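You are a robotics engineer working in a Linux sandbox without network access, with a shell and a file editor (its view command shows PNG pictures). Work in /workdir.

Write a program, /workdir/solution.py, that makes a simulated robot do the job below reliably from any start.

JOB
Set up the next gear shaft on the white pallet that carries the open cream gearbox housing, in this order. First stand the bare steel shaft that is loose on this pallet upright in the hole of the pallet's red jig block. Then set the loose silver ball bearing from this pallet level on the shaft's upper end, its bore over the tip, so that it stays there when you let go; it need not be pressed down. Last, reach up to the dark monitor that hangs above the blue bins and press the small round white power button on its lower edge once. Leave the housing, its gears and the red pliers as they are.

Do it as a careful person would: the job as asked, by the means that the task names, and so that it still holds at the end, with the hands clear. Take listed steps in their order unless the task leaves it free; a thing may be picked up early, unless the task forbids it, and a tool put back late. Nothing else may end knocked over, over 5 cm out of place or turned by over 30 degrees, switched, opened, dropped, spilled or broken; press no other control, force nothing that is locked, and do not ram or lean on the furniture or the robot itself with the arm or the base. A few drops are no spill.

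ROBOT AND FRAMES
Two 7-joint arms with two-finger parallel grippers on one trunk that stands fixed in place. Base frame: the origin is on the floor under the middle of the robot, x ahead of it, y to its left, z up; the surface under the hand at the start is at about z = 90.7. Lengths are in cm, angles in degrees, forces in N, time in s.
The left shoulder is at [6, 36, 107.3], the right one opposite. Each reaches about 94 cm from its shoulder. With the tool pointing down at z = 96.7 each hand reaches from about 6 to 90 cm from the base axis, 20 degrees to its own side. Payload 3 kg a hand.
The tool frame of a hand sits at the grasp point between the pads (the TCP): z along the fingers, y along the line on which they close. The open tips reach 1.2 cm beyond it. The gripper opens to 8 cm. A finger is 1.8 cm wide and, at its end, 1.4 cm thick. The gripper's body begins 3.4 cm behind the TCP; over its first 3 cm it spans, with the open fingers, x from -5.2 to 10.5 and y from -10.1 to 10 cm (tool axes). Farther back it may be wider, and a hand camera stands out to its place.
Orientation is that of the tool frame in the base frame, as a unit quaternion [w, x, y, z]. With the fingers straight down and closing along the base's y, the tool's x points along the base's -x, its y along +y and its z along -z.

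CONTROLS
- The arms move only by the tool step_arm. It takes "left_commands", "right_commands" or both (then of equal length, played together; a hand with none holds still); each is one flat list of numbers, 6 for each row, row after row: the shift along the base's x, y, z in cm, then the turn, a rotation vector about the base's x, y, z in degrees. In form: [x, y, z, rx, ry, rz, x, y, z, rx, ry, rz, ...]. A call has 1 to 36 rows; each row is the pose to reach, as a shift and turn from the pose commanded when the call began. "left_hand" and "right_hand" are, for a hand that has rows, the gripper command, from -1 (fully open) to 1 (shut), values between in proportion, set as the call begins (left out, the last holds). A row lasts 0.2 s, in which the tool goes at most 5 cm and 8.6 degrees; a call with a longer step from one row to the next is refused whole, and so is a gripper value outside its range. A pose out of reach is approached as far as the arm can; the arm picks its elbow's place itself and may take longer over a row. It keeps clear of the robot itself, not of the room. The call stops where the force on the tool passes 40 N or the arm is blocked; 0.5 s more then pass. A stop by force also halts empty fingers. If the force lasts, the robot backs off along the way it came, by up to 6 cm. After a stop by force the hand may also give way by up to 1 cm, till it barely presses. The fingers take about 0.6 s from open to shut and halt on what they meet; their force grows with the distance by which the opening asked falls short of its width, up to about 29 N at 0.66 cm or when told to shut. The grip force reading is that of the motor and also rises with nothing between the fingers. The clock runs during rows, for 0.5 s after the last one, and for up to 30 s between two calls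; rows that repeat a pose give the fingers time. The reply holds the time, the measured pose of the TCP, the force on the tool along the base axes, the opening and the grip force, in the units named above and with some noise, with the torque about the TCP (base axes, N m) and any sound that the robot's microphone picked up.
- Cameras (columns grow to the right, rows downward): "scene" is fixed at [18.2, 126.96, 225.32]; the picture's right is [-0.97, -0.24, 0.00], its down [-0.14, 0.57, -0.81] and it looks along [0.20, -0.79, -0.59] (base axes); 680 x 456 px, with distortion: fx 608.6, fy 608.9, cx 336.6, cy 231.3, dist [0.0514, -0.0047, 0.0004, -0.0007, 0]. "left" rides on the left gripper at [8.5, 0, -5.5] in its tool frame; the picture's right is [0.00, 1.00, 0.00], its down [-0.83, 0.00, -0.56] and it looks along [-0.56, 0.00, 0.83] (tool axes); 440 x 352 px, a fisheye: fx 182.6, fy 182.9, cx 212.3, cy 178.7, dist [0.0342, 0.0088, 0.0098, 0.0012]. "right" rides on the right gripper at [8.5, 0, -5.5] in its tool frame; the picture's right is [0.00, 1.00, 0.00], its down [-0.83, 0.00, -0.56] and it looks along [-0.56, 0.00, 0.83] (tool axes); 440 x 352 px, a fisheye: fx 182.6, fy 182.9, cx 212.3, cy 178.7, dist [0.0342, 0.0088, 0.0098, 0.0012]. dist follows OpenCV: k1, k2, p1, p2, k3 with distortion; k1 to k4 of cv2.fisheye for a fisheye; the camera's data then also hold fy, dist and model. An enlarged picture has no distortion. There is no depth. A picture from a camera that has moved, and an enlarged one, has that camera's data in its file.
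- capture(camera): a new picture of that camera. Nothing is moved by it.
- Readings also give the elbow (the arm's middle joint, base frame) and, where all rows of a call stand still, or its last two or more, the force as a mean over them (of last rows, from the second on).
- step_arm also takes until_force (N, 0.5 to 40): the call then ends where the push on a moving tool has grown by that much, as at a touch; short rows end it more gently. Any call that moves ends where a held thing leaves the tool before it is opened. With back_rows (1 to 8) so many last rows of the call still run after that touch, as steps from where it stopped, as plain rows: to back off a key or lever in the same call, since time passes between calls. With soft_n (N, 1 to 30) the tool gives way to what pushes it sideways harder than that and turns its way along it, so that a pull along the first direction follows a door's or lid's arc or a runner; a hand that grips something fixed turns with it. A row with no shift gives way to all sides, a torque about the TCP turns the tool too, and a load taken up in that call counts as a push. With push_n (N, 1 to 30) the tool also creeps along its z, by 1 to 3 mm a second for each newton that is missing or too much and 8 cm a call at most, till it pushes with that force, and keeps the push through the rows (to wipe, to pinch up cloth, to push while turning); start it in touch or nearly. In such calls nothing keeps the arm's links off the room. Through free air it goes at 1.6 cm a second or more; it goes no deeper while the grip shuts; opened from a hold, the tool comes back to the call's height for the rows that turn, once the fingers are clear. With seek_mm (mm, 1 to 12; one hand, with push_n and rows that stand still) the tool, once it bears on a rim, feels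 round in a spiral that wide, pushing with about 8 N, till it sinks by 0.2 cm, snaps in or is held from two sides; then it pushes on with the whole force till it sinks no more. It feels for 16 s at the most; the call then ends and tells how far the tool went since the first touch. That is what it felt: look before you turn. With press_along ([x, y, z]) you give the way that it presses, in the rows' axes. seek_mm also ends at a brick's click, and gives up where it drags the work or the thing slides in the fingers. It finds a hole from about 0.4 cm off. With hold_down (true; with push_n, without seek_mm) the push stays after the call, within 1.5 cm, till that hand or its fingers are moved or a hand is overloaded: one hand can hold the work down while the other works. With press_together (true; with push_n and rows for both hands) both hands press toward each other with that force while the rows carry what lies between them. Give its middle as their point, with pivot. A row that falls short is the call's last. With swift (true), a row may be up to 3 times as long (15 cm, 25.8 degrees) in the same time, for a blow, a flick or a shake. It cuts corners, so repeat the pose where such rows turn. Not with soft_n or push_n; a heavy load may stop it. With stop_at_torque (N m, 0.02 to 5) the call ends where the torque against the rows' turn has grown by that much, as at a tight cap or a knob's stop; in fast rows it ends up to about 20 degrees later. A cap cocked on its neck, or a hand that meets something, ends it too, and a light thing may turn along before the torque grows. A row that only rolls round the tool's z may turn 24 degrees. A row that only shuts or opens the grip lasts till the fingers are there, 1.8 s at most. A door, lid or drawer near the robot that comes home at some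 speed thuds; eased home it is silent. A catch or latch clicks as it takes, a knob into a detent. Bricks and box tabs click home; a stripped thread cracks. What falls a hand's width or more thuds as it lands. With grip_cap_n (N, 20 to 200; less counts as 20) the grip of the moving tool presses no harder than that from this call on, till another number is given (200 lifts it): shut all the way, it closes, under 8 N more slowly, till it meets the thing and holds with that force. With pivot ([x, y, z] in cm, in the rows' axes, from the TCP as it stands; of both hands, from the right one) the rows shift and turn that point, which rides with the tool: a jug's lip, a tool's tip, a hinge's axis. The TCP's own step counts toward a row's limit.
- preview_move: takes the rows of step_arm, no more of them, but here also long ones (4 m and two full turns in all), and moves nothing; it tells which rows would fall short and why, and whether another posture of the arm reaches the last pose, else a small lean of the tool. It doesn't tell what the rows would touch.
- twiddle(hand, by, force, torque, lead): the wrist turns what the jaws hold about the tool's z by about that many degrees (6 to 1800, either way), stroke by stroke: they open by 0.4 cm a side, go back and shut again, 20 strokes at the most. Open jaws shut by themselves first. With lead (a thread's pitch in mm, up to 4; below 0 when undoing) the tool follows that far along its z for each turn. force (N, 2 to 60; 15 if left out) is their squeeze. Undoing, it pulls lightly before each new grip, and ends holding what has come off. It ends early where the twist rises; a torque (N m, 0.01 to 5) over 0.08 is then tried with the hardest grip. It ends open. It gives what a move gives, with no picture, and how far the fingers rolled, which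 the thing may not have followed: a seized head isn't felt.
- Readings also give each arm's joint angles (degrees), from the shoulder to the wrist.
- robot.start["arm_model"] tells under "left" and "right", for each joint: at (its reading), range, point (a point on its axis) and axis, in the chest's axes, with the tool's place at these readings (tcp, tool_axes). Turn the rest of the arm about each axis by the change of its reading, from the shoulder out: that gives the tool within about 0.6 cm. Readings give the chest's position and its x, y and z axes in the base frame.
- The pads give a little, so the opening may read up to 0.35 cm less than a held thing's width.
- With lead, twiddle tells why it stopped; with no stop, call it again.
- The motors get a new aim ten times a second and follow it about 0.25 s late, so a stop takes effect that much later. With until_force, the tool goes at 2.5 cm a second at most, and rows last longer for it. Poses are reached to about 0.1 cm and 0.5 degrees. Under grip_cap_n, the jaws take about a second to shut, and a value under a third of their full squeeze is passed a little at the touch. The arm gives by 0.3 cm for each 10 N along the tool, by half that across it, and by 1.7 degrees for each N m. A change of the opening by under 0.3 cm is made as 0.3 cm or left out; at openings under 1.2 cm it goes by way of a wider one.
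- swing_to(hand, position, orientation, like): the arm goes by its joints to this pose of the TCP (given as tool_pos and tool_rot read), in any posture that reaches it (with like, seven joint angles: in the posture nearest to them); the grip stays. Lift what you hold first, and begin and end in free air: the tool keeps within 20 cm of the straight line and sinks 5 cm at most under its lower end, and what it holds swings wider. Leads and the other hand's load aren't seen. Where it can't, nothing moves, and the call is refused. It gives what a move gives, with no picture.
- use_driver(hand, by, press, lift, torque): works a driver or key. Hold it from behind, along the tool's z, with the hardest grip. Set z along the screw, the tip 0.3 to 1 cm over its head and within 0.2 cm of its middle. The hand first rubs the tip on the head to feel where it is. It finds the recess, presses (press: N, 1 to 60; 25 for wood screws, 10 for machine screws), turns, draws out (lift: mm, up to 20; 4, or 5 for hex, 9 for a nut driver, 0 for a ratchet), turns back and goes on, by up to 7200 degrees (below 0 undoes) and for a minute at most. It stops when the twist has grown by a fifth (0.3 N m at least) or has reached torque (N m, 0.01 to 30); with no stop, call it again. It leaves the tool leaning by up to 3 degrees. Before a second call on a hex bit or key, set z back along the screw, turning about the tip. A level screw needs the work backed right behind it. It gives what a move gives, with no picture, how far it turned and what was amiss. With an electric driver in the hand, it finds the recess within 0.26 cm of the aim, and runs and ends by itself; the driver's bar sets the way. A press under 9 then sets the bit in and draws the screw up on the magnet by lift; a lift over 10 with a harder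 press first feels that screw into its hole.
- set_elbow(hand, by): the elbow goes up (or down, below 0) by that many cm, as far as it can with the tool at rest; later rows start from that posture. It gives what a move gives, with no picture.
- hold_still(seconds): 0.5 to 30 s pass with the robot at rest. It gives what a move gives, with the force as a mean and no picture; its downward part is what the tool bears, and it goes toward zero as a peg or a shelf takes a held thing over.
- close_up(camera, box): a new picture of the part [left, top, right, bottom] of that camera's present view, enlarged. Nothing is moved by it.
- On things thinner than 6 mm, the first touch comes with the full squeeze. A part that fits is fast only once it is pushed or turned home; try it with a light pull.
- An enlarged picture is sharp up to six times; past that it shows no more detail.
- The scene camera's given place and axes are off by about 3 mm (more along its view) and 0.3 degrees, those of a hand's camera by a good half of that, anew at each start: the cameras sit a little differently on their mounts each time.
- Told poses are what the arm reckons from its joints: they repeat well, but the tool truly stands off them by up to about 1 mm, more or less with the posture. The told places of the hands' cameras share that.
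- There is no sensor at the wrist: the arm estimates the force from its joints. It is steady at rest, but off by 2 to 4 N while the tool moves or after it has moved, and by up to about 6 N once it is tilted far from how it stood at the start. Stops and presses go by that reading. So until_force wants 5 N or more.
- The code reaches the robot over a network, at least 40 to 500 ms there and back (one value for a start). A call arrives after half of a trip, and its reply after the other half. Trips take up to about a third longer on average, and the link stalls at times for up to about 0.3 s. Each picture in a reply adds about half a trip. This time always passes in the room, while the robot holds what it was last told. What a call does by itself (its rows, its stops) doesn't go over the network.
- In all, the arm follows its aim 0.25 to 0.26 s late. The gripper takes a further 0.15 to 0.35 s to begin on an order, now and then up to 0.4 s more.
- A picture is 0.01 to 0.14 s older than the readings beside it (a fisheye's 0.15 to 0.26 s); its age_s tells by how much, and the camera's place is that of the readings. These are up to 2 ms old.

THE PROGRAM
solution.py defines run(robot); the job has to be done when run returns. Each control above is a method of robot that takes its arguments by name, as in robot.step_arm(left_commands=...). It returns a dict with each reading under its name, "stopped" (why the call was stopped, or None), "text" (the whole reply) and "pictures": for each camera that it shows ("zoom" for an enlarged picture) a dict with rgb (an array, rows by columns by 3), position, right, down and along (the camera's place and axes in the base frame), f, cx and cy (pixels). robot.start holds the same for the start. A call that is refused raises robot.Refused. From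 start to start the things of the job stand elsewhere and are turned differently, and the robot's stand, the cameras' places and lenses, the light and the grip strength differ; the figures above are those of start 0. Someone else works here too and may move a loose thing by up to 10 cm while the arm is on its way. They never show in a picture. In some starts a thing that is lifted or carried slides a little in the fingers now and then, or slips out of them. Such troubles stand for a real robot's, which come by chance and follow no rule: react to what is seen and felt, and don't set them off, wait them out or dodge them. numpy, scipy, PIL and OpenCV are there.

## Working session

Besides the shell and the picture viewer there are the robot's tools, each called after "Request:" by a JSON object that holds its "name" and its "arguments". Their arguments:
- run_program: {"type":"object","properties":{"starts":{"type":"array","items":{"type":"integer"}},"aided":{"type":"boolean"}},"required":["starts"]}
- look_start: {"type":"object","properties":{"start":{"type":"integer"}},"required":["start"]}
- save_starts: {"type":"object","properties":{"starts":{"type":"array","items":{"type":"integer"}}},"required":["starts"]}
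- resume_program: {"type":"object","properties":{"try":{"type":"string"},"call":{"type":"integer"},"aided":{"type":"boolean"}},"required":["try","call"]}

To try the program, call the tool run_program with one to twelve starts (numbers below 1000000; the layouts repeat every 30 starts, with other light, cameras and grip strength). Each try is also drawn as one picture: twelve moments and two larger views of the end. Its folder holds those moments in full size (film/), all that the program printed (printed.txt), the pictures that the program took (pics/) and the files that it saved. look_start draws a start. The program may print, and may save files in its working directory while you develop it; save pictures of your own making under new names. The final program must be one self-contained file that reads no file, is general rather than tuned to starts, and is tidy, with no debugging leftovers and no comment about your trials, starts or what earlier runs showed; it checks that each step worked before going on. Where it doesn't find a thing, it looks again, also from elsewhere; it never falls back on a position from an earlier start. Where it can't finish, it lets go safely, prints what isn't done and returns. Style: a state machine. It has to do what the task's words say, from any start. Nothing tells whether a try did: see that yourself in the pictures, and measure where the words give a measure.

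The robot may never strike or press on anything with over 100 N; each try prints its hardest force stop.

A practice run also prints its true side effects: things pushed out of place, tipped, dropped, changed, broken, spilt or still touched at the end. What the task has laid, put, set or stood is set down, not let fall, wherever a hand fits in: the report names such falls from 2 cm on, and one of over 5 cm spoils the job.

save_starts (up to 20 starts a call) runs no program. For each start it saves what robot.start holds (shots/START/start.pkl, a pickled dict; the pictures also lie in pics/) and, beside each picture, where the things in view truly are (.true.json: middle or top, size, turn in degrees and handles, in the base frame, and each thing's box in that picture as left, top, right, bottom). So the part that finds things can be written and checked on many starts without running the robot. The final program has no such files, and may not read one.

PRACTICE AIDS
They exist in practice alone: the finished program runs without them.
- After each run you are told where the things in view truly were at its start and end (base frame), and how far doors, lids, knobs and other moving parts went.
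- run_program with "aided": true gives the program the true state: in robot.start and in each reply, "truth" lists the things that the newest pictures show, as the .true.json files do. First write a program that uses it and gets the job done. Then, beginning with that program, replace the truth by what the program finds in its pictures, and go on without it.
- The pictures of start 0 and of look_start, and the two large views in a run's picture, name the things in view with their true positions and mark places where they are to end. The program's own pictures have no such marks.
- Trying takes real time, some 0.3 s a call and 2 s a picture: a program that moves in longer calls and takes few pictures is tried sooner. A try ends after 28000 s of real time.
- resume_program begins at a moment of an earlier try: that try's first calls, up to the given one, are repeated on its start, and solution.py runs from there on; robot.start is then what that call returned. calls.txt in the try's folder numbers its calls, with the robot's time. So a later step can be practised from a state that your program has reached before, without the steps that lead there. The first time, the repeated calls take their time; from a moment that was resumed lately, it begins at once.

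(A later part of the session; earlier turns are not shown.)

```bash
cd /workdir && cat src/a_head.py src/b_models.py src/d_hand.py src/e_clear.py
```

```text
"""Stand the steel shaft in the red jig, set the bearing on its tip, press the monitor's power button.

Things are found by fitting edge models of the parts to enlarged hand-camera pictures.
Lengths are in cm, angles in degrees and forces in N; places are in the robot's base frame.
"""
import itertools
from collections import namedtuple
from enum import Enum

import cv2
import numpy as np
from scipy import ndimage
from scipy.spatial import cKDTree
from scipy.spatial.transform import Rotation

UP = np.array([0.0, 0.0, 1.0])

# The work station. These only tell where to look first; every place that is acted on is measured.
WORK_AREA = np.array([46.0, -1.0, 92.0])
MONITOR_FROM_PALLET = np.array([30.0, 0.0, 55.0])

# The parts. A profile lists radius and height.
SHAFT_PROFILE = [(0.69, 0.0), (0.69, 2.8), (0.965, 3.08), (0.965, 4.47), (1.375, 4.471), (1.445, 4.54), (1.445, 8.415),
                 (1.375, 8.485), (0.965, 8.486), (0.965, 9.86), (0.69, 10.22), (0.69, 10.72), (0.635, 10.78)]
SHAFT_LENGTH = 10.78
SHAFT_WIDTH = 2.89
SHAFT_SEAT = 9.89  # the height on the shaft at which the bearing comes to rest
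BEARING_PROFILE = [(1.0, 1.34), (1.06, 1.4), (1.31, 1.4), (1.36, 1.31), (1.97, 1.3), (2.05, 1.4), (2.26, 1.4), (2.35, 1.31)]
BEARING_WIDTH = 4.7
BEARING_HEIGHT = 1.4
JIG_SIZE = (9.3, 8.2, 3.7)
HOLE_RADIUS = 0.84
HOLE_DEPTH = 2.9
PALLET_SIZE = (38.2, 35.0)
PALLET_CHAMFER = 3.6
HOUSING_HEIGHT = 7.8
BUTTON_RADIUS = 0.6


# ---------------------------------------------------------------- geometry

Pose = namedtuple("Pose", "origin axes")  # the columns of axes are the thing's own x, y and z


def unit(v):
    return v / np.linalg.norm(v, axis=-1, keepdims=True)


def turn(axis, angle):
    return Rotation.from_euler(axis, angle, degrees=True).as_matrix()


def azimuth(v):
    return float(np.degrees(np.arctan2(v[1], v[0])))


def angle_between(a, b):
    return float(np.degrees(np.arccos(np.clip(unit(a) @ unit(b), -1, 1))))


def angle_off(a, b):
    """The angle of the turn that takes one pose's axes into another's."""
    return float(np.degrees(Rotation.from_matrix(a.axes @ b.axes.T).magnitude()))


def flat_distance(a, b):
    return float(np.linalg.norm((a - b)[:2]))


def upright(origin, yaw=0.0):
    return Pose(np.array(origin, float), turn("z", yaw))


def to_world(pose, points):
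    return np.asarray(points, float) @ pose.axes.T + pose.origin


def to_local(pose, points):
    return (np.asarray(points, float) - pose.origin) @ pose.axes


def along(pose, height):
    """The point at this height on a thing's own axis."""
    return pose.origin + height * pose.axes[:, 2]


def lean(pose):
    return angle_between(pose.axes[:, 2], UP)


def aligning(start, end):
    """The smallest rotation that takes one direction into another."""
    return Rotation.from_rotvec(unit(np.cross(start, end) + 1e-12) * np.radians(angle_between(start, end))).as_matrix()


def meeting_point(starts, directions):
    """The point nearest to all of these lines, and how far the farthest passes from it."""
    across = np.eye(3) - directions[:, :, None] * directions[:, None, :]
    point = np.linalg.solve(across.sum(0), np.einsum("nij,nj->i", across, starts))
    return point, np.linalg.norm(np.cross(point - starts, directions), axis=1).max()


def shifted(pose, shift):
    return Pose(pose.origin + shift, pose.axes)


def compose(outer, inner):
    return Pose(to_world(outer, inner.origin), outer.axes @ inner.axes)


def relative(outer, pose):
    return Pose(to_local(outer, pose.origin), outer.axes.T @ pose.axes)


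# ---------------------------------------------------------------- edge models
# A model gives, for an eye placed in the thing's own frame, rows of [point, direction] on its visible edges.

EDGE_SPACING = 0.15


def segment(start, end, spacing=EDGE_SPACING):
    start, end = np.array(start, float), np.array(end, float)
    count = max(1, int(np.linalg.norm(end - start) / spacing))
    points = start + np.outer((np.arange(count) + 0.5) / count, end - start)
    return np.hstack([points, np.tile(unit(end - start), (count, 1))])


def polygon(corners, height, spacing=EDGE_SPACING):
    corners = [(x, y, height) for x, y in corners]
    return np.vstack([segment(a, b, spacing) for a, b in zip(corners, corners[1:] + corners[:1])])


def circle(radius, height, spacing=EDGE_SPACING):
    angles = np.linspace(0, 2 * np.pi, int(2 * np.pi * radius / spacing), endpoint=False)
    cos, sin, zero = np.cos(angles), np.sin(angles), np.zeros_like(angles)
    return np.column_stack([radius * cos, radius * sin, zero + height, -sin, cos, zero])


def flanks(radius, low, high, eye):
    """The two outlines of a cylinder."""
    spread = np.arccos(min(1.0, radius / max(np.hypot(eye[0], eye[1]), 1e-6)))
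    angles = np.arctan2(eye[1], eye[0]) + np.array([-spread, spread])
    feet = radius * np.column_stack([np.cos(angles), np.sin(angles)])
    return np.vstack([segment([*foot, low], [*foot, high]) for foot in feet])


def unhidden(edges, eye, solid):
    """The edges whose line of sight does not pass through the solid, which is a test of radius and height."""
    steps = np.geomspace(0.04, 12.0, 32)[:, None, None]
    probes = edges[:, :3] + steps * unit(eye - edges[:, :3])
    return edges[~solid(np.hypot(probes[..., 0], probes[..., 1]), probes[..., 2]).any(axis=0)]


SHAFT_RIMS = np.vstack([circle(radius, height) for radius, height in SHAFT_PROFILE])
BEARING_RIMS = np.vstack([circle(radius, height, 0.2) for radius, height in BEARING_PROFILE + [(2.35, 0.09)]])


def shaft_edges(eye):
    """The shaft; its origin is the middle of its foot."""
    radii, heights = zip(*SHAFT_PROFILE)
    sides = [flanks(radius, low, high, eye)
             for (radius, low), (next_radius, high) in zip(SHAFT_PROFILE, SHAFT_PROFILE[1:]) if radius == next_radius]
    return unhidden(np.vstack([SHAFT_RIMS, *sides]), eye,
                    lambda radius, height: radius < np.interp(height, heights, radii, left=0, right=0) - 0.005)


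def seated_shaft_edges(eye):
    """What shows of the shaft while its foot is in the jig."""
    edges = shaft_edges(eye)
    return edges[edges[:, 2] > HOLE_DEPTH]


def bearing_edges(eye):
    """The bearing; its origin is the middle of its lower face."""
    radii, heights = zip(*BEARING_PROFILE)
    edges = np.vstack([BEARING_RIMS, flanks(BEARING_WIDTH / 2, 0.09, BEARING_HEIGHT - 0.09, eye)])
    return unhidden(edges, eye, lambda radius, height: (height > 0.1) & (radius < radii[-1] - 0.005)
                    & (height < np.interp(radius, radii, heights, left=0) - 0.01))


JIG_OUTLINE = polygon(np.array([(1, 1), (-1, 1), (-1, -1), (1, -1)]) * JIG_SIZE[:2] / 2, -0.08, 0.3)
JIG_HOLE = circle(HOLE_RADIUS, -0.05, 0.08)


def jig_edges(eye):
    """The jig's top; its origin is the middle of the hole's mouth."""
    return np.vstack([JIG_OUTLINE, JIG_HOLE])


def filled_jig_edges(eye):
    """The jig's top while the shaft hides its hole."""
    return JIG_OUTLINE


HOUSING_EDGES = np.vstack([
    polygon([(4.3, -10.5), (5.3, -8.5), (6.7, -8.5), (6.7, 4.8), (5.3, 4.8), (5.3, 9.3), (4.6, 10.5), (3.4, 11.05),
             (-3.4, 11.05), (-4.6, 10.5), (-5.3, 9.3), (-5.3, 4.8), (-6.7, 4.8), (-6.7, -8.5), (-5.3, -8.5),
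             (-4.3, -10.5), (-3.2, -11.05), (3.2, -11.05)], 0, 0.5),
    polygon([(3, -8.4), (3, 8.3), (-3, 8.3), (-3, -8.4)], 0, 0.5),
    *[segment([side * 6.7, y + offset, 0], [side * 9.1, y + offset, 0], 0.3)
      for side, y in ((1, -5.3), (-1, 1.3)) for offset in (-0.7, 0.7)]])


def housing_edges(eye):
    """The housing's rim and the two shaft ends that stick out of it; its origin is the middle of the rim."""
    return HOUSING_EDGES


def pallet_edges(eye):
    """The pallet's top; its origin is the middle of it."""
    x, y = np.array(PALLET_SIZE) / 2
    half = [(x, PALLET_CHAMFER - y), (x, y - PALLET_CHAMFER), (x - PALLET_CHAMFER, y), (PALLET_CHAMFER - x, y)]
    return polygon(half + [(-a, -b) for a, b in half], 0, 0.6)


BUTTON_RIM = circle(BUTTON_RADIUS, -0.02, 0.05)
BEZEL_LINES = np.vstack([segment([-4, y, z], [4, y, z], 0.25) for y, z in ((0.95, -0.2), (-0.85, -0.35))])
FACING_ROBOT = np.array([[0.0, 0.0, -1.0], [-1.0, 0.0, 0.0], [0.0, 1.0, 0.0]])


def button_edges(eye):
    """The power button on the monitor's lower bezel; its origin is the middle of its face, and its z points out."""
    return np.vstack([BUTTON_RIM, BEZEL_LINES])


# ---------------------------------------------------------------- the arms

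TOOL_DOWN = np.diag([-1.0, 1.0, -1.0])
FINGER_TIP = 1.2  # how far the fingers reach beyond the TCP
FULL_OPENING = 8.0
FULL_STRETCH = 70.0  # from the shoulder to the wrist
WRIST_RANGE = 145.0  # the yaw that the wrist gives to either side of its middle
TOUCH = 7.0


class Setback(Exception):
    """A step did not work out; the text says how."""


def tool_pose(position, yaw=0.0, pitch=0.0):
    """Fingers down with the camera looking along the yaw; the pitch raises the fingers in that direction."""
    return Pose(np.array(position, float), turn("z", yaw) @ turn("y", -pitch) @ TOOL_DOWN)


class Hand:
    """One arm with its gripper and its camera."""

    def __init__(self, robot, side):
        self.robot, self.side = robot, side
        self.outward = 1.0 if side == "left" else -1.0
        self.shoulder = np.array(robot.start["chest position"]) + [6.0, 36.0 * self.outward, 0.0]
        self.rest = tool_pose(self.shoulder + [38.0, 2.0 * self.outward, 14.0])
        self.note(robot.start)
        self.aim = self.pose  # the pose that the arm was last told; it rests a hair off it
        self.lens = robot.start["pictures"][side]
        self.camera = relative(self.pose, camera_pose(self.lens))
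        self.mount = np.zeros(6)
        self.calibrated = False

    def note(self, reply):
        w, x, y, z = reply[self.side + "_tool_rot"]
        self.pose = Pose(np.array(reply[self.side + "_tool_pos"], float), Rotation.from_quat([x, y, z, w]).as_matrix())
        self.opening = reply[self.side + "_opening"]
        self.stopped = reply["stopped"]
        self.said = reply["text"]

    def stretch(self, pose):
        """How far the wrist has to be from the shoulder for this pose."""
        x, y, z = to_local(pose, self.shoulder)
        return float(np.hypot(np.hypot(x, y) - 8.8, z + 21.0))

    def middle_yaw(self, point):
        """The yaw at which the wrist is in the middle of its range when the tool is at this point."""
        return azimuth(point - self.shoulder) - 45.0 * self.outward

    def yaw_and_tilt(self, pose):
        _, _, z, w = Rotation.from_matrix(pose.axes @ TOOL_DOWN.T).as_quat()
        middle = self.middle_yaw(pose.origin)
        yaw = middle + (2 * np.degrees(np.arctan2(z, w)) - middle + 180) % 360 - 180
        return yaw, Rotation.from_matrix(turn("z", -yaw) @ pose.axes @ TOOL_DOWN.T).as_rotvec()

    def twist(self, pose):
        """How far this pose turns the wrist from its middle."""
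        return abs(self.yaw_and_tilt(pose)[0] - self.middle_yaw(pose.origin))

    def reaches(self, pose):
        return self.stretch(pose) <= FULL_STRETCH and self.twist(pose) <= WRIST_RANGE

    def route(self, start, goal, stride):
        """Poses from start to goal, a row apart, that turn the wrist the way its range allows."""
        (yaw, tilt), (last_yaw, last_tilt) = self.yaw_and_tilt(start), self.yaw_and_tilt(goal)
        swing = abs(last_yaw - yaw) + np.degrees(np.linalg.norm(last_tilt - tilt))
        count = int(np.ceil(max(np.linalg.norm(goal.origin - start.origin) / stride, swing / 7.0, 1e-3)))
        return [Pose(start.origin + share * (goal.origin - start.origin),
                     turn("z", yaw + share * (last_yaw - yaw))
                     @ Rotation.from_rotvec(tilt + share * (last_tilt - tilt)).as_matrix() @ TOOL_DOWN)
                for share in np.arange(1, count + 1) / count]

    def step(self, poses, **options):
        turns = Rotation.from_matrix([pose.axes @ self.aim.axes.T for pose in poses]).as_rotvec(degrees=True)
        rows = np.hstack([[pose.origin - self.aim.origin for pose in poses], turns])
        self.note(self.robot.step_arm(**{self.side + "_commands": rows.ravel().tolist()}, **options))
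        goal, now = poses[-1], self.pose
        self.aim = Pose(np.where(np.abs(goal.origin - now.origin) < 0.14, goal.origin, now.origin),
                        goal.axes if angle_off(goal, now) < 0.8 else now.axes)

    def miss(self, pose):
        """How far the tool is from a pose; three degrees count as a centimetre."""
        return max(np.linalg.norm(pose.origin - self.pose.origin), angle_off(pose, self.pose) / 3)

    def follow(self, poses, **options):
        """Goes through the poses and comes to rest at the last."""
        poses = poses + poses[-1:] * 2
        for first in range(0, len(poses), 24):
            leg = poses[first:first + 24]
            self.step(leg, **options)
            if self.stopped or self.miss(leg[-1]) > 0.5:
                raise Setback(f"the {self.side} hand fell short: {self.stopped or 'out of reach'}")

    def move(self, goal, stride=4.0, **options):
        self.follow(self.route(self.aim, goal, stride), **options)

    def creep(self, goal):
        """A slow move close to things, which stops at a touch."""
        self.move(goal, 0.5, until_force=TOUCH)

    def feel_towards(self, goal):
        """Moves slowly until the tool or its load touches something, at most to the goal."""
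        stride = max(0.25, np.linalg.norm(goal.origin - self.aim.origin) / 20)
        self.step(self.route(self.aim, goal, stride) + [goal] * 2, until_force=TOUCH)

    def set_opening(self, opening):
        self.step([self.aim] * 7, **{self.side + "_hand": 1.0 - 2.0 * opening / FULL_OPENING})

    def viewpoint(self, target, yaw, distance, slant, pitch=0.0):
        """A pose in reach from which the camera sees the target at this distance and slant from the vertical."""
        axes = tool_pose(target, yaw, pitch).axes
        pose = Pose(target + distance * (turn("z", yaw) @ turn("y", -slant) @ UP) - axes @ self.camera.origin, axes)
        while self.stretch(pose) > FULL_STRETCH - 1.0:
            pose = shifted(pose, 0.5 * unit((self.shoulder - pose.origin) * [1, 1, 0]))
        return pose

    def look(self, target, radius):
        """An enlarged picture of the ball of this radius round the target."""
        x, y, z = sight = to_local(compose(self.pose, self.camera), target)
        off_axis = min(np.arctan2(np.hypot(x, y), z), 1.3)
        distorted = off_axis * (1 + np.dot(self.lens["dist"], off_axis ** np.array([2, 4, 6, 8])))
        middle = np.array([self.lens["cx"], self.lens["cy"]]) + self.lens["f"] * distorted * unit(sight[:2] + 1e-9)
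        half = int(np.clip(self.lens["f"] * np.arctan2(radius, np.linalg.norm(sight)), 30, 115))
        left, top = np.clip(middle - half, 0, np.array(self.lens["rgb"].shape[1::-1]) - 2 * half).astype(int).tolist()
        reply = self.robot.close_up(camera=self.side, box=[left, top, left + 2 * half, top + 2 * half])
        return View(reply["pictures"]["zoom"], self.mount)


# ---------------------------------------------------------------- keeping clear
# A block is the lowest and the highest corner of a box in a thing's own frame.

HAND_BLOCKS = [([-2, -10.1, -5], [2, 10.1, -3.4]), ([-3.1, -10.1, -11], [3.1, 10.1, -5]),  # body
               ([-5.2, -2, -8], [-2.9, 2, -4.3]), ([7.3, -1.6, -7.7], [10.7, 1.6, -4.6]),  # fittings and camera
               ([3, -0.6, -10], [7.3, 0.6, -6.5])]
WRIST_BLOCKS = [([-4.5, -4.5, -17], [4.5, 4.5, -11]), ([-7, -7, -28], [7, 7, -17])]
HOUSING_BLOCKS = [([-5.5, -11.1, -7.8], [5.5, 11.1, 0]), ([-6.7, -8.5, -4], [6.7, 4.8, 0]),  # case
                  ([-5.1, -7.7, 0], [5.1, 3.7, 2.4]), ([-1.5, -3.4, 0], [1.5, 6, 4.7]),  # bearings and gears
                  ([6.7, -6.1, -0.8], [9.1, -4.5, 0.8]), ([-9.1, 0.5, -0.8], [-6.7, 2.1, 0.8])]  # shaft ends
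STATION_BLOCKS = [([19.3, -90, -9], [40, 90, 1.4]), ([-25, -90, -9], [-19.3, 90, 1.4]),  # rails, in the pallet's frame
                  ([35, -90, -9], [60, 90, 90]), ([22, -30, 52], [40, 27, 90])]  # shelves and monitor
JIG_BLOCKS = [([-JIG_SIZE[0] / 2, -JIG_SIZE[1] / 2, -JIG_SIZE[2]], [JIG_SIZE[0] / 2, JIG_SIZE[1] / 2, 0])]
SHAFT_BLOCKS = [([-0.7, -0.7, 0], [0.7, 0.7, SHAFT_LENGTH]), ([-1.4, -1.4, 4.4], [1.4, 1.4, 8.5])]
BEARING_BLOCKS = [([-2.3, -2.3, 0], [2.3, 2.3, BEARING_HEIGHT])]


def skin(blocks, spacing):
    """Points all over the faces of the blocks."""
    points = []
    for low, high in blocks:
        ticks = [np.linspace(a, b, 1 + int(np.ceil((b - a) / spacing))) for a, b in zip(low, high)]
        grid = np.stack(np.meshgrid(*ticks), axis=-1).reshape(-1, 3)
        points.append(grid[(np.isclose(grid, low) | np.isclose(grid, high)).any(axis=1)])
    return np.vstack(points)


HAND_SKIN = np.vstack([skin(HAND_BLOCKS, 1.3), skin(WRIST_BLOCKS, 3.0)])


def finger_skin(opening):
    finger = skin([([-0.9, 0, -1], [0.9, 1.4, FINGER_TIP]), ([-1.05, 0.6, -3.4], [1.05, 2.6, -1.6])], 0.6) + [0, opening / 2, 0]
    return np.vstack([finger, finger * [1, -1, 1]])


def gaps(points, obstacles):
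    """How far each point is from the obstacles, which are poses with their blocks; below 0 inside."""
    gap = np.inf
    for pose, blocks in obstacles:
        local = to_local(pose, points)
        for low, high in blocks:
            beyond = np.maximum(low - local, local - high)
            gap = np.minimum(gap, np.linalg.norm(np.maximum(beyond, 0), axis=-1) + np.minimum(beyond.max(axis=-1), 0))
    return gap


def clearance(points, obstacles):
    return gaps(points, obstacles).min()
```

```bash
cd /workdir && cat src/c_vision.py src/z_debug.py brief.py build.sh edit.py
```

```text
# ---------------------------------------------------------------- pictures and model fitting

class View:
    """An enlarged hand-camera picture. The mount is the camera's shift and turn off its told pose."""

    def __init__(self, picture, mount):
        self.rgb = np.asarray(picture["rgb"], np.float32)
        self.smooth = cv2.GaussianBlur(self.rgb, (0, 0), 0.8)
        self.focal = float(picture["f"])
        self.centre = np.array([picture["cx"], picture["cy"]], float)
        self.told = camera_pose(picture)
        self.remount(mount)

    def remount(self, mount):
        self.camera = compose(self.told, Pose(mount[:3], Rotation.from_rotvec(mount[3:]).as_matrix()))

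    def project(self, points):
        local = to_local(self.camera, points)
        return self.centre + self.focal * local[..., :2] / np.maximum(local[..., 2:], 1.0)

    def shows(self, pixels, border=2):
        return ((pixels >= border) & (pixels < np.array(self.rgb.shape[1::-1]) - border)).all(axis=-1)

    def pixels_per_cm(self, point):
        return self.focal / max(to_local(self.camera, point)[2], 1.0)

    def plan(self, centre, reach, step):
        """The level plane round the centre as seen from above; rows run along x, columns along y."""
        places = centre + square_grid(reach, step)
        return sample(self.smooth, self.project(places), cv2.BORDER_CONSTANT), places

    def edges(self, model, pose):
        """The points of the model's edges, their pixels and the edges' normals there."""
        edges = model(to_local(pose, self.camera.origin))
        points = to_world(pose, edges[:, :3])
        pixels = self.project(points)
        tangents = self.project(points + 0.01 * edges[:, 3:] @ pose.axes.T) - pixels
        return points, pixels, unit(np.column_stack([-tangents[:, 1], tangents[:, 0]]) + 1e-9)

    def grain(self, blur):
        """For each pixel the doubled angle of its edge, as a vector whose length saturates with the contrast."""
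        gx, gy = (cv2.Sobel(self.smooth, cv2.CV_32F, *order, scale=1 / 8) for order in ((1, 0), (0, 1)))
        tensor = np.dstack([(gx * gx - gy * gy).mean(2), (2 * gx * gy).mean(2), (gx * gx + gy * gy).mean(2)])
        tensor = cv2.GaussianBlur(tensor, (0, 0), max(0.8, blur))
        return tensor[..., :2] / (tensor[..., 2:] + 3 * np.percentile(tensor[..., 2], 30) + 2.0)

    def edge_strength(self, pixels, normals, offsets):
        """From 0 to 1, how clearly an edge crosses each normal at each of the evenly spaced offsets."""
        tangents = np.column_stack([normals[:, 1], -normals[:, 0]])
        lines = pixels[:, None] + offsets[:, None] * normals[:, None]
        colours = np.mean([sample(self.smooth, lines + side * tangents[:, None]) for side in (-3, -1.5, 0, 1.5, 3)], 0)
        spacing = offsets[1] - offsets[0]
        slope = np.sqrt((np.gradient(colours, spacing, axis=1) ** 2).mean(2))
        crest = np.maximum(slope - ndimage.gaussian_filter1d(slope, 2.0 / spacing, axis=1), 0)
        peaks = crest / (ndimage.maximum_filter1d(crest, int(3 / spacing) | 1, axis=1) + 1e-6)
        return self.shows(pixels)[:, None] * peaks ** 2 * crest ** 2 / (crest ** 2 + 0.5)


def camera_pose(picture):
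    return Pose(np.array(picture["position"], float), np.column_stack([picture[k] for k in ("right", "down", "along")]))


def square_grid(reach, step):
    count = np.ceil(reach / step - 1e-6)
    ticks = np.arange(-count, count + 1) * step
    return np.stack(np.meshgrid(ticks, ticks, [0.0], indexing="ij"), axis=-1)[:, :, 0]


def sample(image, pixels, border=cv2.BORDER_REPLICATE):
    return cv2.remap(image, pixels.astype(np.float32), None, cv2.INTER_LINEAR, borderMode=border)


def scan(view, model, plane, reach, orientations, step=0.2):
    """Poses on a square of the plane's x and y at which the model's edges agree with the picture, best first."""
    grain = view.grain(0.35 * step * view.pixels_per_cm(plane.origin))
    half = min(reach, 12 * step)
    shifts = square_grid(half, step).reshape(-1, 3) @ plane.axes.T
    found = []
    for tile in to_world(plane, square_grid(reach - half, 2 * half).reshape(-1, 3)):
        for axes in orientations:
            points, pixels, normals = view.edges(model, Pose(tile, axes))
            if not view.shows(pixels).any():
                continue
            pick = slice(None, None, 1 + len(points) // 160)
            nx, ny = normals[pick].T
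            seen = sample(grain, view.project(shifts[:, None] + points[pick]), cv2.BORDER_CONSTANT)
            score = (seen[..., 0] * (nx * nx - ny * ny) + seen[..., 1] * 2 * nx * ny).mean(1)
            found.append((score.max(), Pose(tile + shifts[score.argmax()], axes)))
    return [pose for _, pose in sorted(found, key=lambda entry: -entry[0])]


Fit = namedtuple("Fit", "pose support mount")
Freedom = namedtuple("Freedom", "shift rise tilt spin")  # how far a fit may take a pose from its guess

ON_PALLET = Freedom(1.0, 0.1, 0.3, 3.0)
RESTING = Freedom(1.0, 1.0, 0.1, 15.0)
STANDING = Freedom(1.0, 0.3, 3.0, 3.0)
FREE = Freedom(1.0, 1.0, 15.0, 15.0)
MOUNT_FREEDOM = np.array([0.25] * 3 + [np.radians(0.25)] * 3)


def fit(views, model, guess, freedom, slack=0.3, mount=None):
    """Pulls the model's edges onto those of the pictures, from up to about the slack away.

    With a mount given, the camera's mount is fitted too. The support is the share of the model that lies on edges.
    """
    spread = np.array([freedom.shift] * 2 + [freedom.rise] + list(np.radians([freedom.tilt] * 2 + [freedom.spin])))
    stiffness = np.concatenate([spread, MOUNT_FREEDOM if mount is not None else np.full(6, 1e-6)]) ** -2.0
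    pose, drift = guess, np.concatenate([np.zeros(6), np.zeros(6) if mount is None else mount])
    for share in (1.0, 0.6, 0.35, 0.2, 0.1, 0.0, 0.0):
        terms = [edge_terms(view, model, pose, share * slack) for view in views]
        change = np.zeros(12)
        for _ in range(5):
            matrix, pull = np.diag(stiffness), -stiffness * drift
            for jacobian, offsets, strength, width in terms:
                near = strength * np.exp(-0.5 * ((offsets - (jacobian @ change)[:, None]) / width) ** 2)
                mass = near.sum(1) * (offsets[1] - offsets[0])
                target = near @ offsets / (near.sum(1) + 1e-9)
                weight = mass / (mass + 0.15) / (2.0 * width) ** 2
                matrix = matrix + jacobian.T @ (jacobian * weight[:, None])
                pull = pull + jacobian.T @ (weight * target)
            change = np.linalg.solve(matrix, pull)
        drift += change
        pose = Pose(pose.origin + change[:3], Rotation.from_rotvec(change[3:6]).as_matrix() @ pose.axes)
        if mount is not None:
            mount = drift[6:].copy()
            for view in views:
                view.remount(mount)
    return Fit(pose, float(np.mean([support(view, model, pose) for view in views])), mount)


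def edge_terms(view, model, pose, slack):
    """How each edge point moves along its normal with the pose and the mount, and the edges that lie near it."""
    points, pixels, normals = view.edges(model, pose)
    width = max(1.2, slack * view.pixels_per_cm(points.mean(0)))
    offsets = np.arange(-2.5 * width - 3, 2.5 * width + 3.01, 0.5 if width < 4 else 1.0)
    local = np.maximum(to_local(view.camera, points), [-np.inf, -np.inf, 1.0])
    gain = np.column_stack([normals, -(normals * local[:, :2]).sum(1) / local[:, 2]]) * view.focal / local[:, 2:]
    world_gain = gain @ view.camera.axes.T
    jacobian = np.hstack([world_gain, np.cross(points - pose.origin, world_gain), -gain, np.cross(gain, local)])
    return jacobian, offsets, view.edge_strength(pixels, normals, offsets), width


def support(view, model, pose):
    points, pixels, normals = view.edges(model, pose)
    tolerance = max(0.7, 0.04 * view.pixels_per_cm(points.mean(0)))
    offsets = np.arange(-8, 8.01, 0.5)
    return float(view.edge_strength(pixels, normals, offsets)[:, np.abs(offsets) <= tolerance].max(1).mean())


def best_fit(views, model, guesses, freedom, slack=0.3):
    fits = [fit(views, model, guess, freedom, slack) for guess in guesses]
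    return max(fits, key=lambda found: found.support, default=Fit(None, 0.0, None))


def colour_patches(view, centre, reach, test, thickness):
    """Middle and yaw of the long side of each patch of a colour on the level plane round the centre, largest first."""
    step = 0.25
    image, places = view.plan(centre, reach, step)
    kernel = np.ones((int(thickness / step),) * 2, np.uint8)
    mask = cv2.morphologyEx(test(*np.moveaxis(image, 2, 0)).astype(np.uint8), cv2.MORPH_CLOSE, np.ones((3, 3), np.uint8))
    labels, count = ndimage.label(cv2.morphologyEx(mask, cv2.MORPH_OPEN, kernel))
    patches = []
    for points in sorted((places[labels == label + 1] for label in range(count)), key=len, reverse=True)[:4]:
        middle, sides, yaw = cv2.minAreaRect(points[:, :2].astype(np.float32))
        patches.append((np.append(middle, centre[2]), yaw + (90 if sides[1] > sides[0] else 0)))
    return patches


def is_teal(red, green, blue):
    return (green > 1.4 * red + 8) & (blue > 1.2 * red) & (green > 0.7 * blue)


def is_red(red, green, blue):
    return (red > 1.35 * green + 10) & (red > 1.2 * blue + 10)


def yawed(*yaws):
    return [turn("z", yaw) for yaw in yaws]


def spot_housing(view):
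    """The open housing, told from other gearboxes by the row of teal gears that shows inside its rim."""
    guesses = [guess for middle, yaw in colour_patches(view, WORK_AREA + (HOUSING_HEIGHT + 2) * UP, 40, is_teal, 1.2)
               for guess in scan(view, housing_edges, upright(middle - 2 * UP), 3.5,
                                 yawed(*[yaw + side + off for side in (90, 270) for off in (-3, 0, 3)]), 0.3)[:3]]
    return best_fit([view], housing_edges, guesses, STANDING)


def spot_pallet(view, housing):
    yaw = (azimuth(housing.axes[:, 0]) + 90) % 180 - 90
    guesses = scan(view, pallet_edges, upright(housing.origin - HOUSING_HEIGHT * UP), 14, yawed(yaw), 0.3)
    return best_fit([view], pallet_edges, guesses[:3], STANDING)


def spot_jig(view, pallet, model):
    guesses = [guess for middle, yaw in colour_patches(view, along(pallet, JIG_SIZE[2]), 24, is_red, 2.5)
               for guess in scan(view, model, upright(middle), 2.4,
                                 yawed(*[yaw + side + off for side in (0, 90) for off in range(-12, 13, 3)]))[:3]]
    return best_fit([view], model, [guess for guess in guesses if on_pallet(pallet, guess.origin)], ON_PALLET)


def spot_button(view, expected):
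    orientations = [axes @ FACING_ROBOT for axes in yawed(-24, -12, 0, 12, 24)]
    guesses = scan(view, button_edges, Pose(expected, FACING_ROBOT), 16, orientations, 0.12)
    return best_fit([view], button_edges, guesses[:8], FREE, 0.2)


def screen_glow(view, button):
    """How bright the screen above the button is, measured against the bezel beside it."""
    screen = square_grid(3.5, 0.25) + [0, 6, -0.3]
    bezel = square_grid(3.5, 0.25) * [1, 0.12, 0] + [0, 0, -0.2]
    screen, bezel = (np.median(sample(view.smooth, view.project(to_world(button, patch)))) for patch in (screen, bezel))
    return float((screen + 10) / (bezel + 10))


def clutter_round(view, pallet, place, radius):
    """Points of the pallet, beyond this radius from the place, where the picture shows something other than bare top."""
    step = 0.1
    image, places = view.plan(np.append(place[:2], pallet.origin[2] + 0.5), radius + 4.0, step)
    contrast = cv2.morphologyEx(image, cv2.MORPH_GRADIENT, np.ones((3, 3), np.uint8)).max(2)
    outside = np.linalg.norm((places - place)[..., :2], axis=-1) > radius
    labels, _ = ndimage.label((contrast > 24) & outside & on_pallet(pallet, places, 0.6) & view.shows(view.project(places), 6))
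    large = [label + 1 for label, (rows, columns) in enumerate(ndimage.find_objects(labels))
             if np.hypot(rows.stop - rows.start, columns.stop - columns.start) * step > 1.6]
    return places[np.isin(labels, large)]


def on_pallet(pallet, points, border=0.0):
    return (np.abs(to_local(pallet, points)[..., :2]) < np.array(PALLET_SIZE) / 2 - border).all(axis=-1)






# ---- dev only
import builtins, time as _time, traceback as _tb
_LOG = open('log.txt', 'w')
np.set_printoptions(precision=2, suppress=True, linewidth=200)
def log(*a): builtins.print(*a, file=_LOG, flush=True)
def print(*a): log('PRINT', *a); builtins.print(*a)
_truth = {}
def _tr(r):
    for t in r.get('truth', []) or []:
        if t['name'] in ('steel shaft', "near jig's hole", 'ball bearing', 'monitor power button'):
            new = (t.get('centre', t.get('top')), t.get('tilt'))
            if _truth.get(t['name']) != new: log('      TRUTH', t['name'], *new)
            _truth[t['name']] = new
_n = [0]
_note = Hand.note
def note(self, r):
    _note(self, r)
    y, t = self.yaw_and_tilt(self.pose)
    extra = [l for l in r['text'].split('\n') if not l.startswith(('left_', 'right_', 'chest', 'clock', 'left joints', 'right joints'))] if r is not self.robot.start else ''
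    log('   ', _n[0], 't=%.1f' % r['clock'], self.side[0], self.pose.origin, 'yaw %.0f tilt %.1f' % (y, np.degrees(np.linalg.norm(t))), 'open', self.opening, 'F', r[self.side + '_contact_force'], 'elbow', np.round(r[self.side + '_elbow']).astype(int), 'q', np.round(r[self.side + '_joint angles']).astype(int), r['stopped'] or '', extra or '')
Hand.note = note
_step = Hand.step
def step(self, *a, **k):
    _n[0] += 1; _step(self, *a, **k)
Hand.step = step
_depth = [0]; _pics = [0]
def _draw(views, model, f, tag):
    if f.pose is None: return
    ims = []
    for view in views:
        im = np.clip(view.rgb, 0, 255).astype(np.uint8)[:, :, ::-1].copy()
        for u, v in view.edges(model, f.pose)[1]:
            if abs(u) < 2000 and abs(v) < 2000: cv2.circle(im, (int(round(u * 16)), int(round(v * 16))), 8, (0, 255, 0), -1, cv2.LINE_AA, 4)
        ims.append(im)
    _pics[0] += 1
    cv2.imwrite('fit%02d_%s.jpg' % (_pics[0], model.__name__[:-6]), np.hstack(ims))
def _wrap(name):
    f0 = globals()[name]
    def f(views, model, *a, **k):
        _depth[0] += 1
        try: r = f0(views, model, *a, **k)
        finally: _depth[0] -= 1
        if not _depth[0]:
            if DRAW: _draw(views, model, r, name)
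            log('      fit%02d' % _pics[0], model.__name__, len(views), None if r.pose is None else (r.pose.origin, 'lean %.1f' % lean(r.pose)), 'support %.2f' % r.support, [round(support(v, model, r.pose), 2) for v in views] if len(views) > 1 and r.pose is not None else '', '' if r.mount is None else (r.mount[:3], np.degrees(r.mount[3:])))
        return r
    globals()[name] = f
DRAW = True
_wrap('fit'); _wrap('best_fit')
def _wrapm(name):
    f0 = getattr(Job, name)
    def f(self, *a, **k):
        log('STATE' if name in [s.value for s in State] else '  >', name, self.part and self.part.name); t = _time.process_time()
        r = f0(self, *a, **k)
        if isinstance(r, Pose): log('  <', name, r.origin, 'yaw %.0f' % self.hand.yaw_and_tilt(r)[0], 'tilt %.0f' % angle_between(r.axes[:, 2], -UP), 'load', None if self.load is None else (self.load.origin, self.load.axes[:, 2]), '%.1fs' % (_time.process_time() - t))
        return r
    setattr(Job, name, f)
for _m in [s.value for s in State if s.value] + ['calibrate', 'plan_grasp', 'measure_load', 'find_jig']: _wrapm(_m)
class _R:
    def __init__(s, r): s.r = r; s.start = r.start; s.Refused = r.Refused; _tr(r.start)
    def __getattr__(s, k): return getattr(s.r, k)
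    def close_up(s, **k):
        _n[0] += 1; r = s.r.close_up(**k); log('   ', _n[0], 'look'); _tr(r); return r
def run(robot):
    try: Job(_R(robot)).run()
    except Exception:
        log(_tb.format_exc()); raise
import sys,re,glob
for R in sorted(glob.glob('runs/%s_start*'%sys.argv[1]),key=lambda r:int(r.split('start')[1])):
    L=open(R+'/log.txt').read().split('\n')
    print('==',R,[l for l in L if ' t=' in l][-1].split()[1], 'looks',sum('look' in l for l in L))
    for l in L:
        if re.search(sys.argv[2] if len(sys.argv)>2 else r'PRINT|jig_edges 4|heard|Traceback|Error',l): print('  ',re.sub(r'array|stopped in row.*?heard','',l.strip())[:230])
#!/bin/bash
# ./build.sh [dev]  concatenates src into solution.py
cd /workdir
cat src/[a-y]_*.py > solution.py
[ "$1" = dev ] && cat src/z_debug.py >> solution.py
python3 -m py_compile solution.py && wc -l solution.py
def sub(f,a,b,n=1):
    f='/workdir/src/'+f
    s=open(f).read(); assert s.count(a)==n,(f,a[:80],s.count(a))
    open(f,'w').write(s.replace(a,b))
def between(f,a,b,new):
    f='/workdir/src/'+f
    s=open(f).read(); i=s.index(a); j=s.index(b,i) if b else len(s)
    open(f,'w').write(s[:i]+new+s[j:])
A,B,C,D,E,J='a_head.py','b_models.py','c_vision.py','d_hand.py','e_clear.py','f_job.py'
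```

```bash
cd /workdir && ./build.sh dev && python3 brief.py 021 heard | head -60
```

```text
1215 solution.py
== runs/021_start30 t=164.0 looks 29
   74 t=147.0 r [ 66.63   0.67 141.8 ] yaw -48 tilt 68.0 open 7.99 F [-1.3, -1.5, 2.7] elbow [ 15 -32 138] q [-20   4  52  92 -44  24 110]  ['a touch in row 11; it went on from row 16', 'heard: click']
== runs/021_start31 t=170.6 looks 29
   74 t=153.6 r [ 71.67  -9.27 141.85] yaw -49 tilt 67.9 open 7.98 F [1.5, -0.1, 2.5] elbow [ 15 -34 139] q [-27   3  50  95 -25  17  89]  ['a touch in row 12; it went on from row 16', 'heard: click']
== runs/021_start32 t=165.9 looks 30
   77 t=149.1 r [ 71.66  -4.28 141.85] yaw -50 tilt 68.5 open 8.0 F [-1.8, -0.5, 2.4] elbow [ 17 -32 138] q [  2   6  24  89 -36  20 101]  ['a touch in row 10; it went on from row 16', 'heard: click']
== runs/021_start33 t=177.0 looks 29
   74 t=159.0 r [ 71.61  -4.19 141.99] yaw -48 tilt 67.9 open 7.94 F [-0.8, 1.9, -2.1] elbow [ 17 -32 138] q [ -2   7  29  89 -33  20  97]  ['a touch in row 12; it went on from row 16', 'heard: click']
== runs/021_start34 t=227.6 looks 38
   100 t=210.2 r [ 71.54  -4.26 141.96] yaw -50 tilt 67.7 open 7.96 F [-0.7, 0.3, -1.9] elbow [ 17 -33 138] q [-12   8  40  88 -38  22 101]  ['a touch in row 10; it went on from row 16', 'heard: click']
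== runs/021_start37 t=274.2 looks 47
   126 t=256.8 r [ 76.63   0.58 141.85] yaw -48 tilt 67.7 open 7.97 F [-8.7, -2.2, 0.4] elbow [ 23 -28 134] q [ 26  20   2  70 -25  25  91]  ['a touch in row 12; it went on from row 16', 'heard: click']
== runs/021_start39 t=184.2 looks 33
   85 t=167.9 r [ 71.71  -4.09 141.81] yaw -50 tilt 68.1 open 8.0 F [-1.8, -3.0, -0.1] elbow [ 12 -15 131] q [-85 -43  84  86  63  31  43]  ['a touch in row 10; it went on from row 16', 'heard: click']
== runs/021_start45 t=268.1 looks 54
== runs/021_start46 t=201.2 looks 29
   75 t=181.3 r [ 71.72  -4.4  141.91] yaw -49 tilt 68.0 open 7.99 F [-1.8, 0.3, 0.0] elbow [ 17 -33 138] q [-12   8  40  89 -37  21 100]  ['a touch in row 10; it went on from row 16', 'heard: click']
== runs/021_start47 t=244.2 looks 40
   105 t=225.8 r [ 76.6   -4.11 141.75] yaw -50 tilt 67.6 open 7.97 F [-2.8, -1.2, 1.2] elbow [ 25 -35 134] q [-20  25  59  74 -60  32 107]  ['a touch in row 9; it went on from row 16', 'heard: click']
== runs/021_start48 t=267.6 looks 44
   110 t=248.5 r [ 76.67  -4.05 141.7 ] yaw -49 tilt 68.3 open 8.01 F [2.4, 3.0, -2.3] elbow [ 23 -33 135] q [ -5  18  36  76 -43  25 100]  ['a touch in row 12; it went on from row 16', 'heard: click']
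== runs/021_start51 t=186.3 looks 33
   88 t=169.6 r [ 76.54   0.73 141.83] yaw -50 tilt 67.8 open 7.98 F [-0.9, -0.4, -2.3] elbow [ 25 -30 134] q [  4  24  34  67 -49  32 105]  ['a touch in row 11; it went on from row 16', 'heard: click']
```

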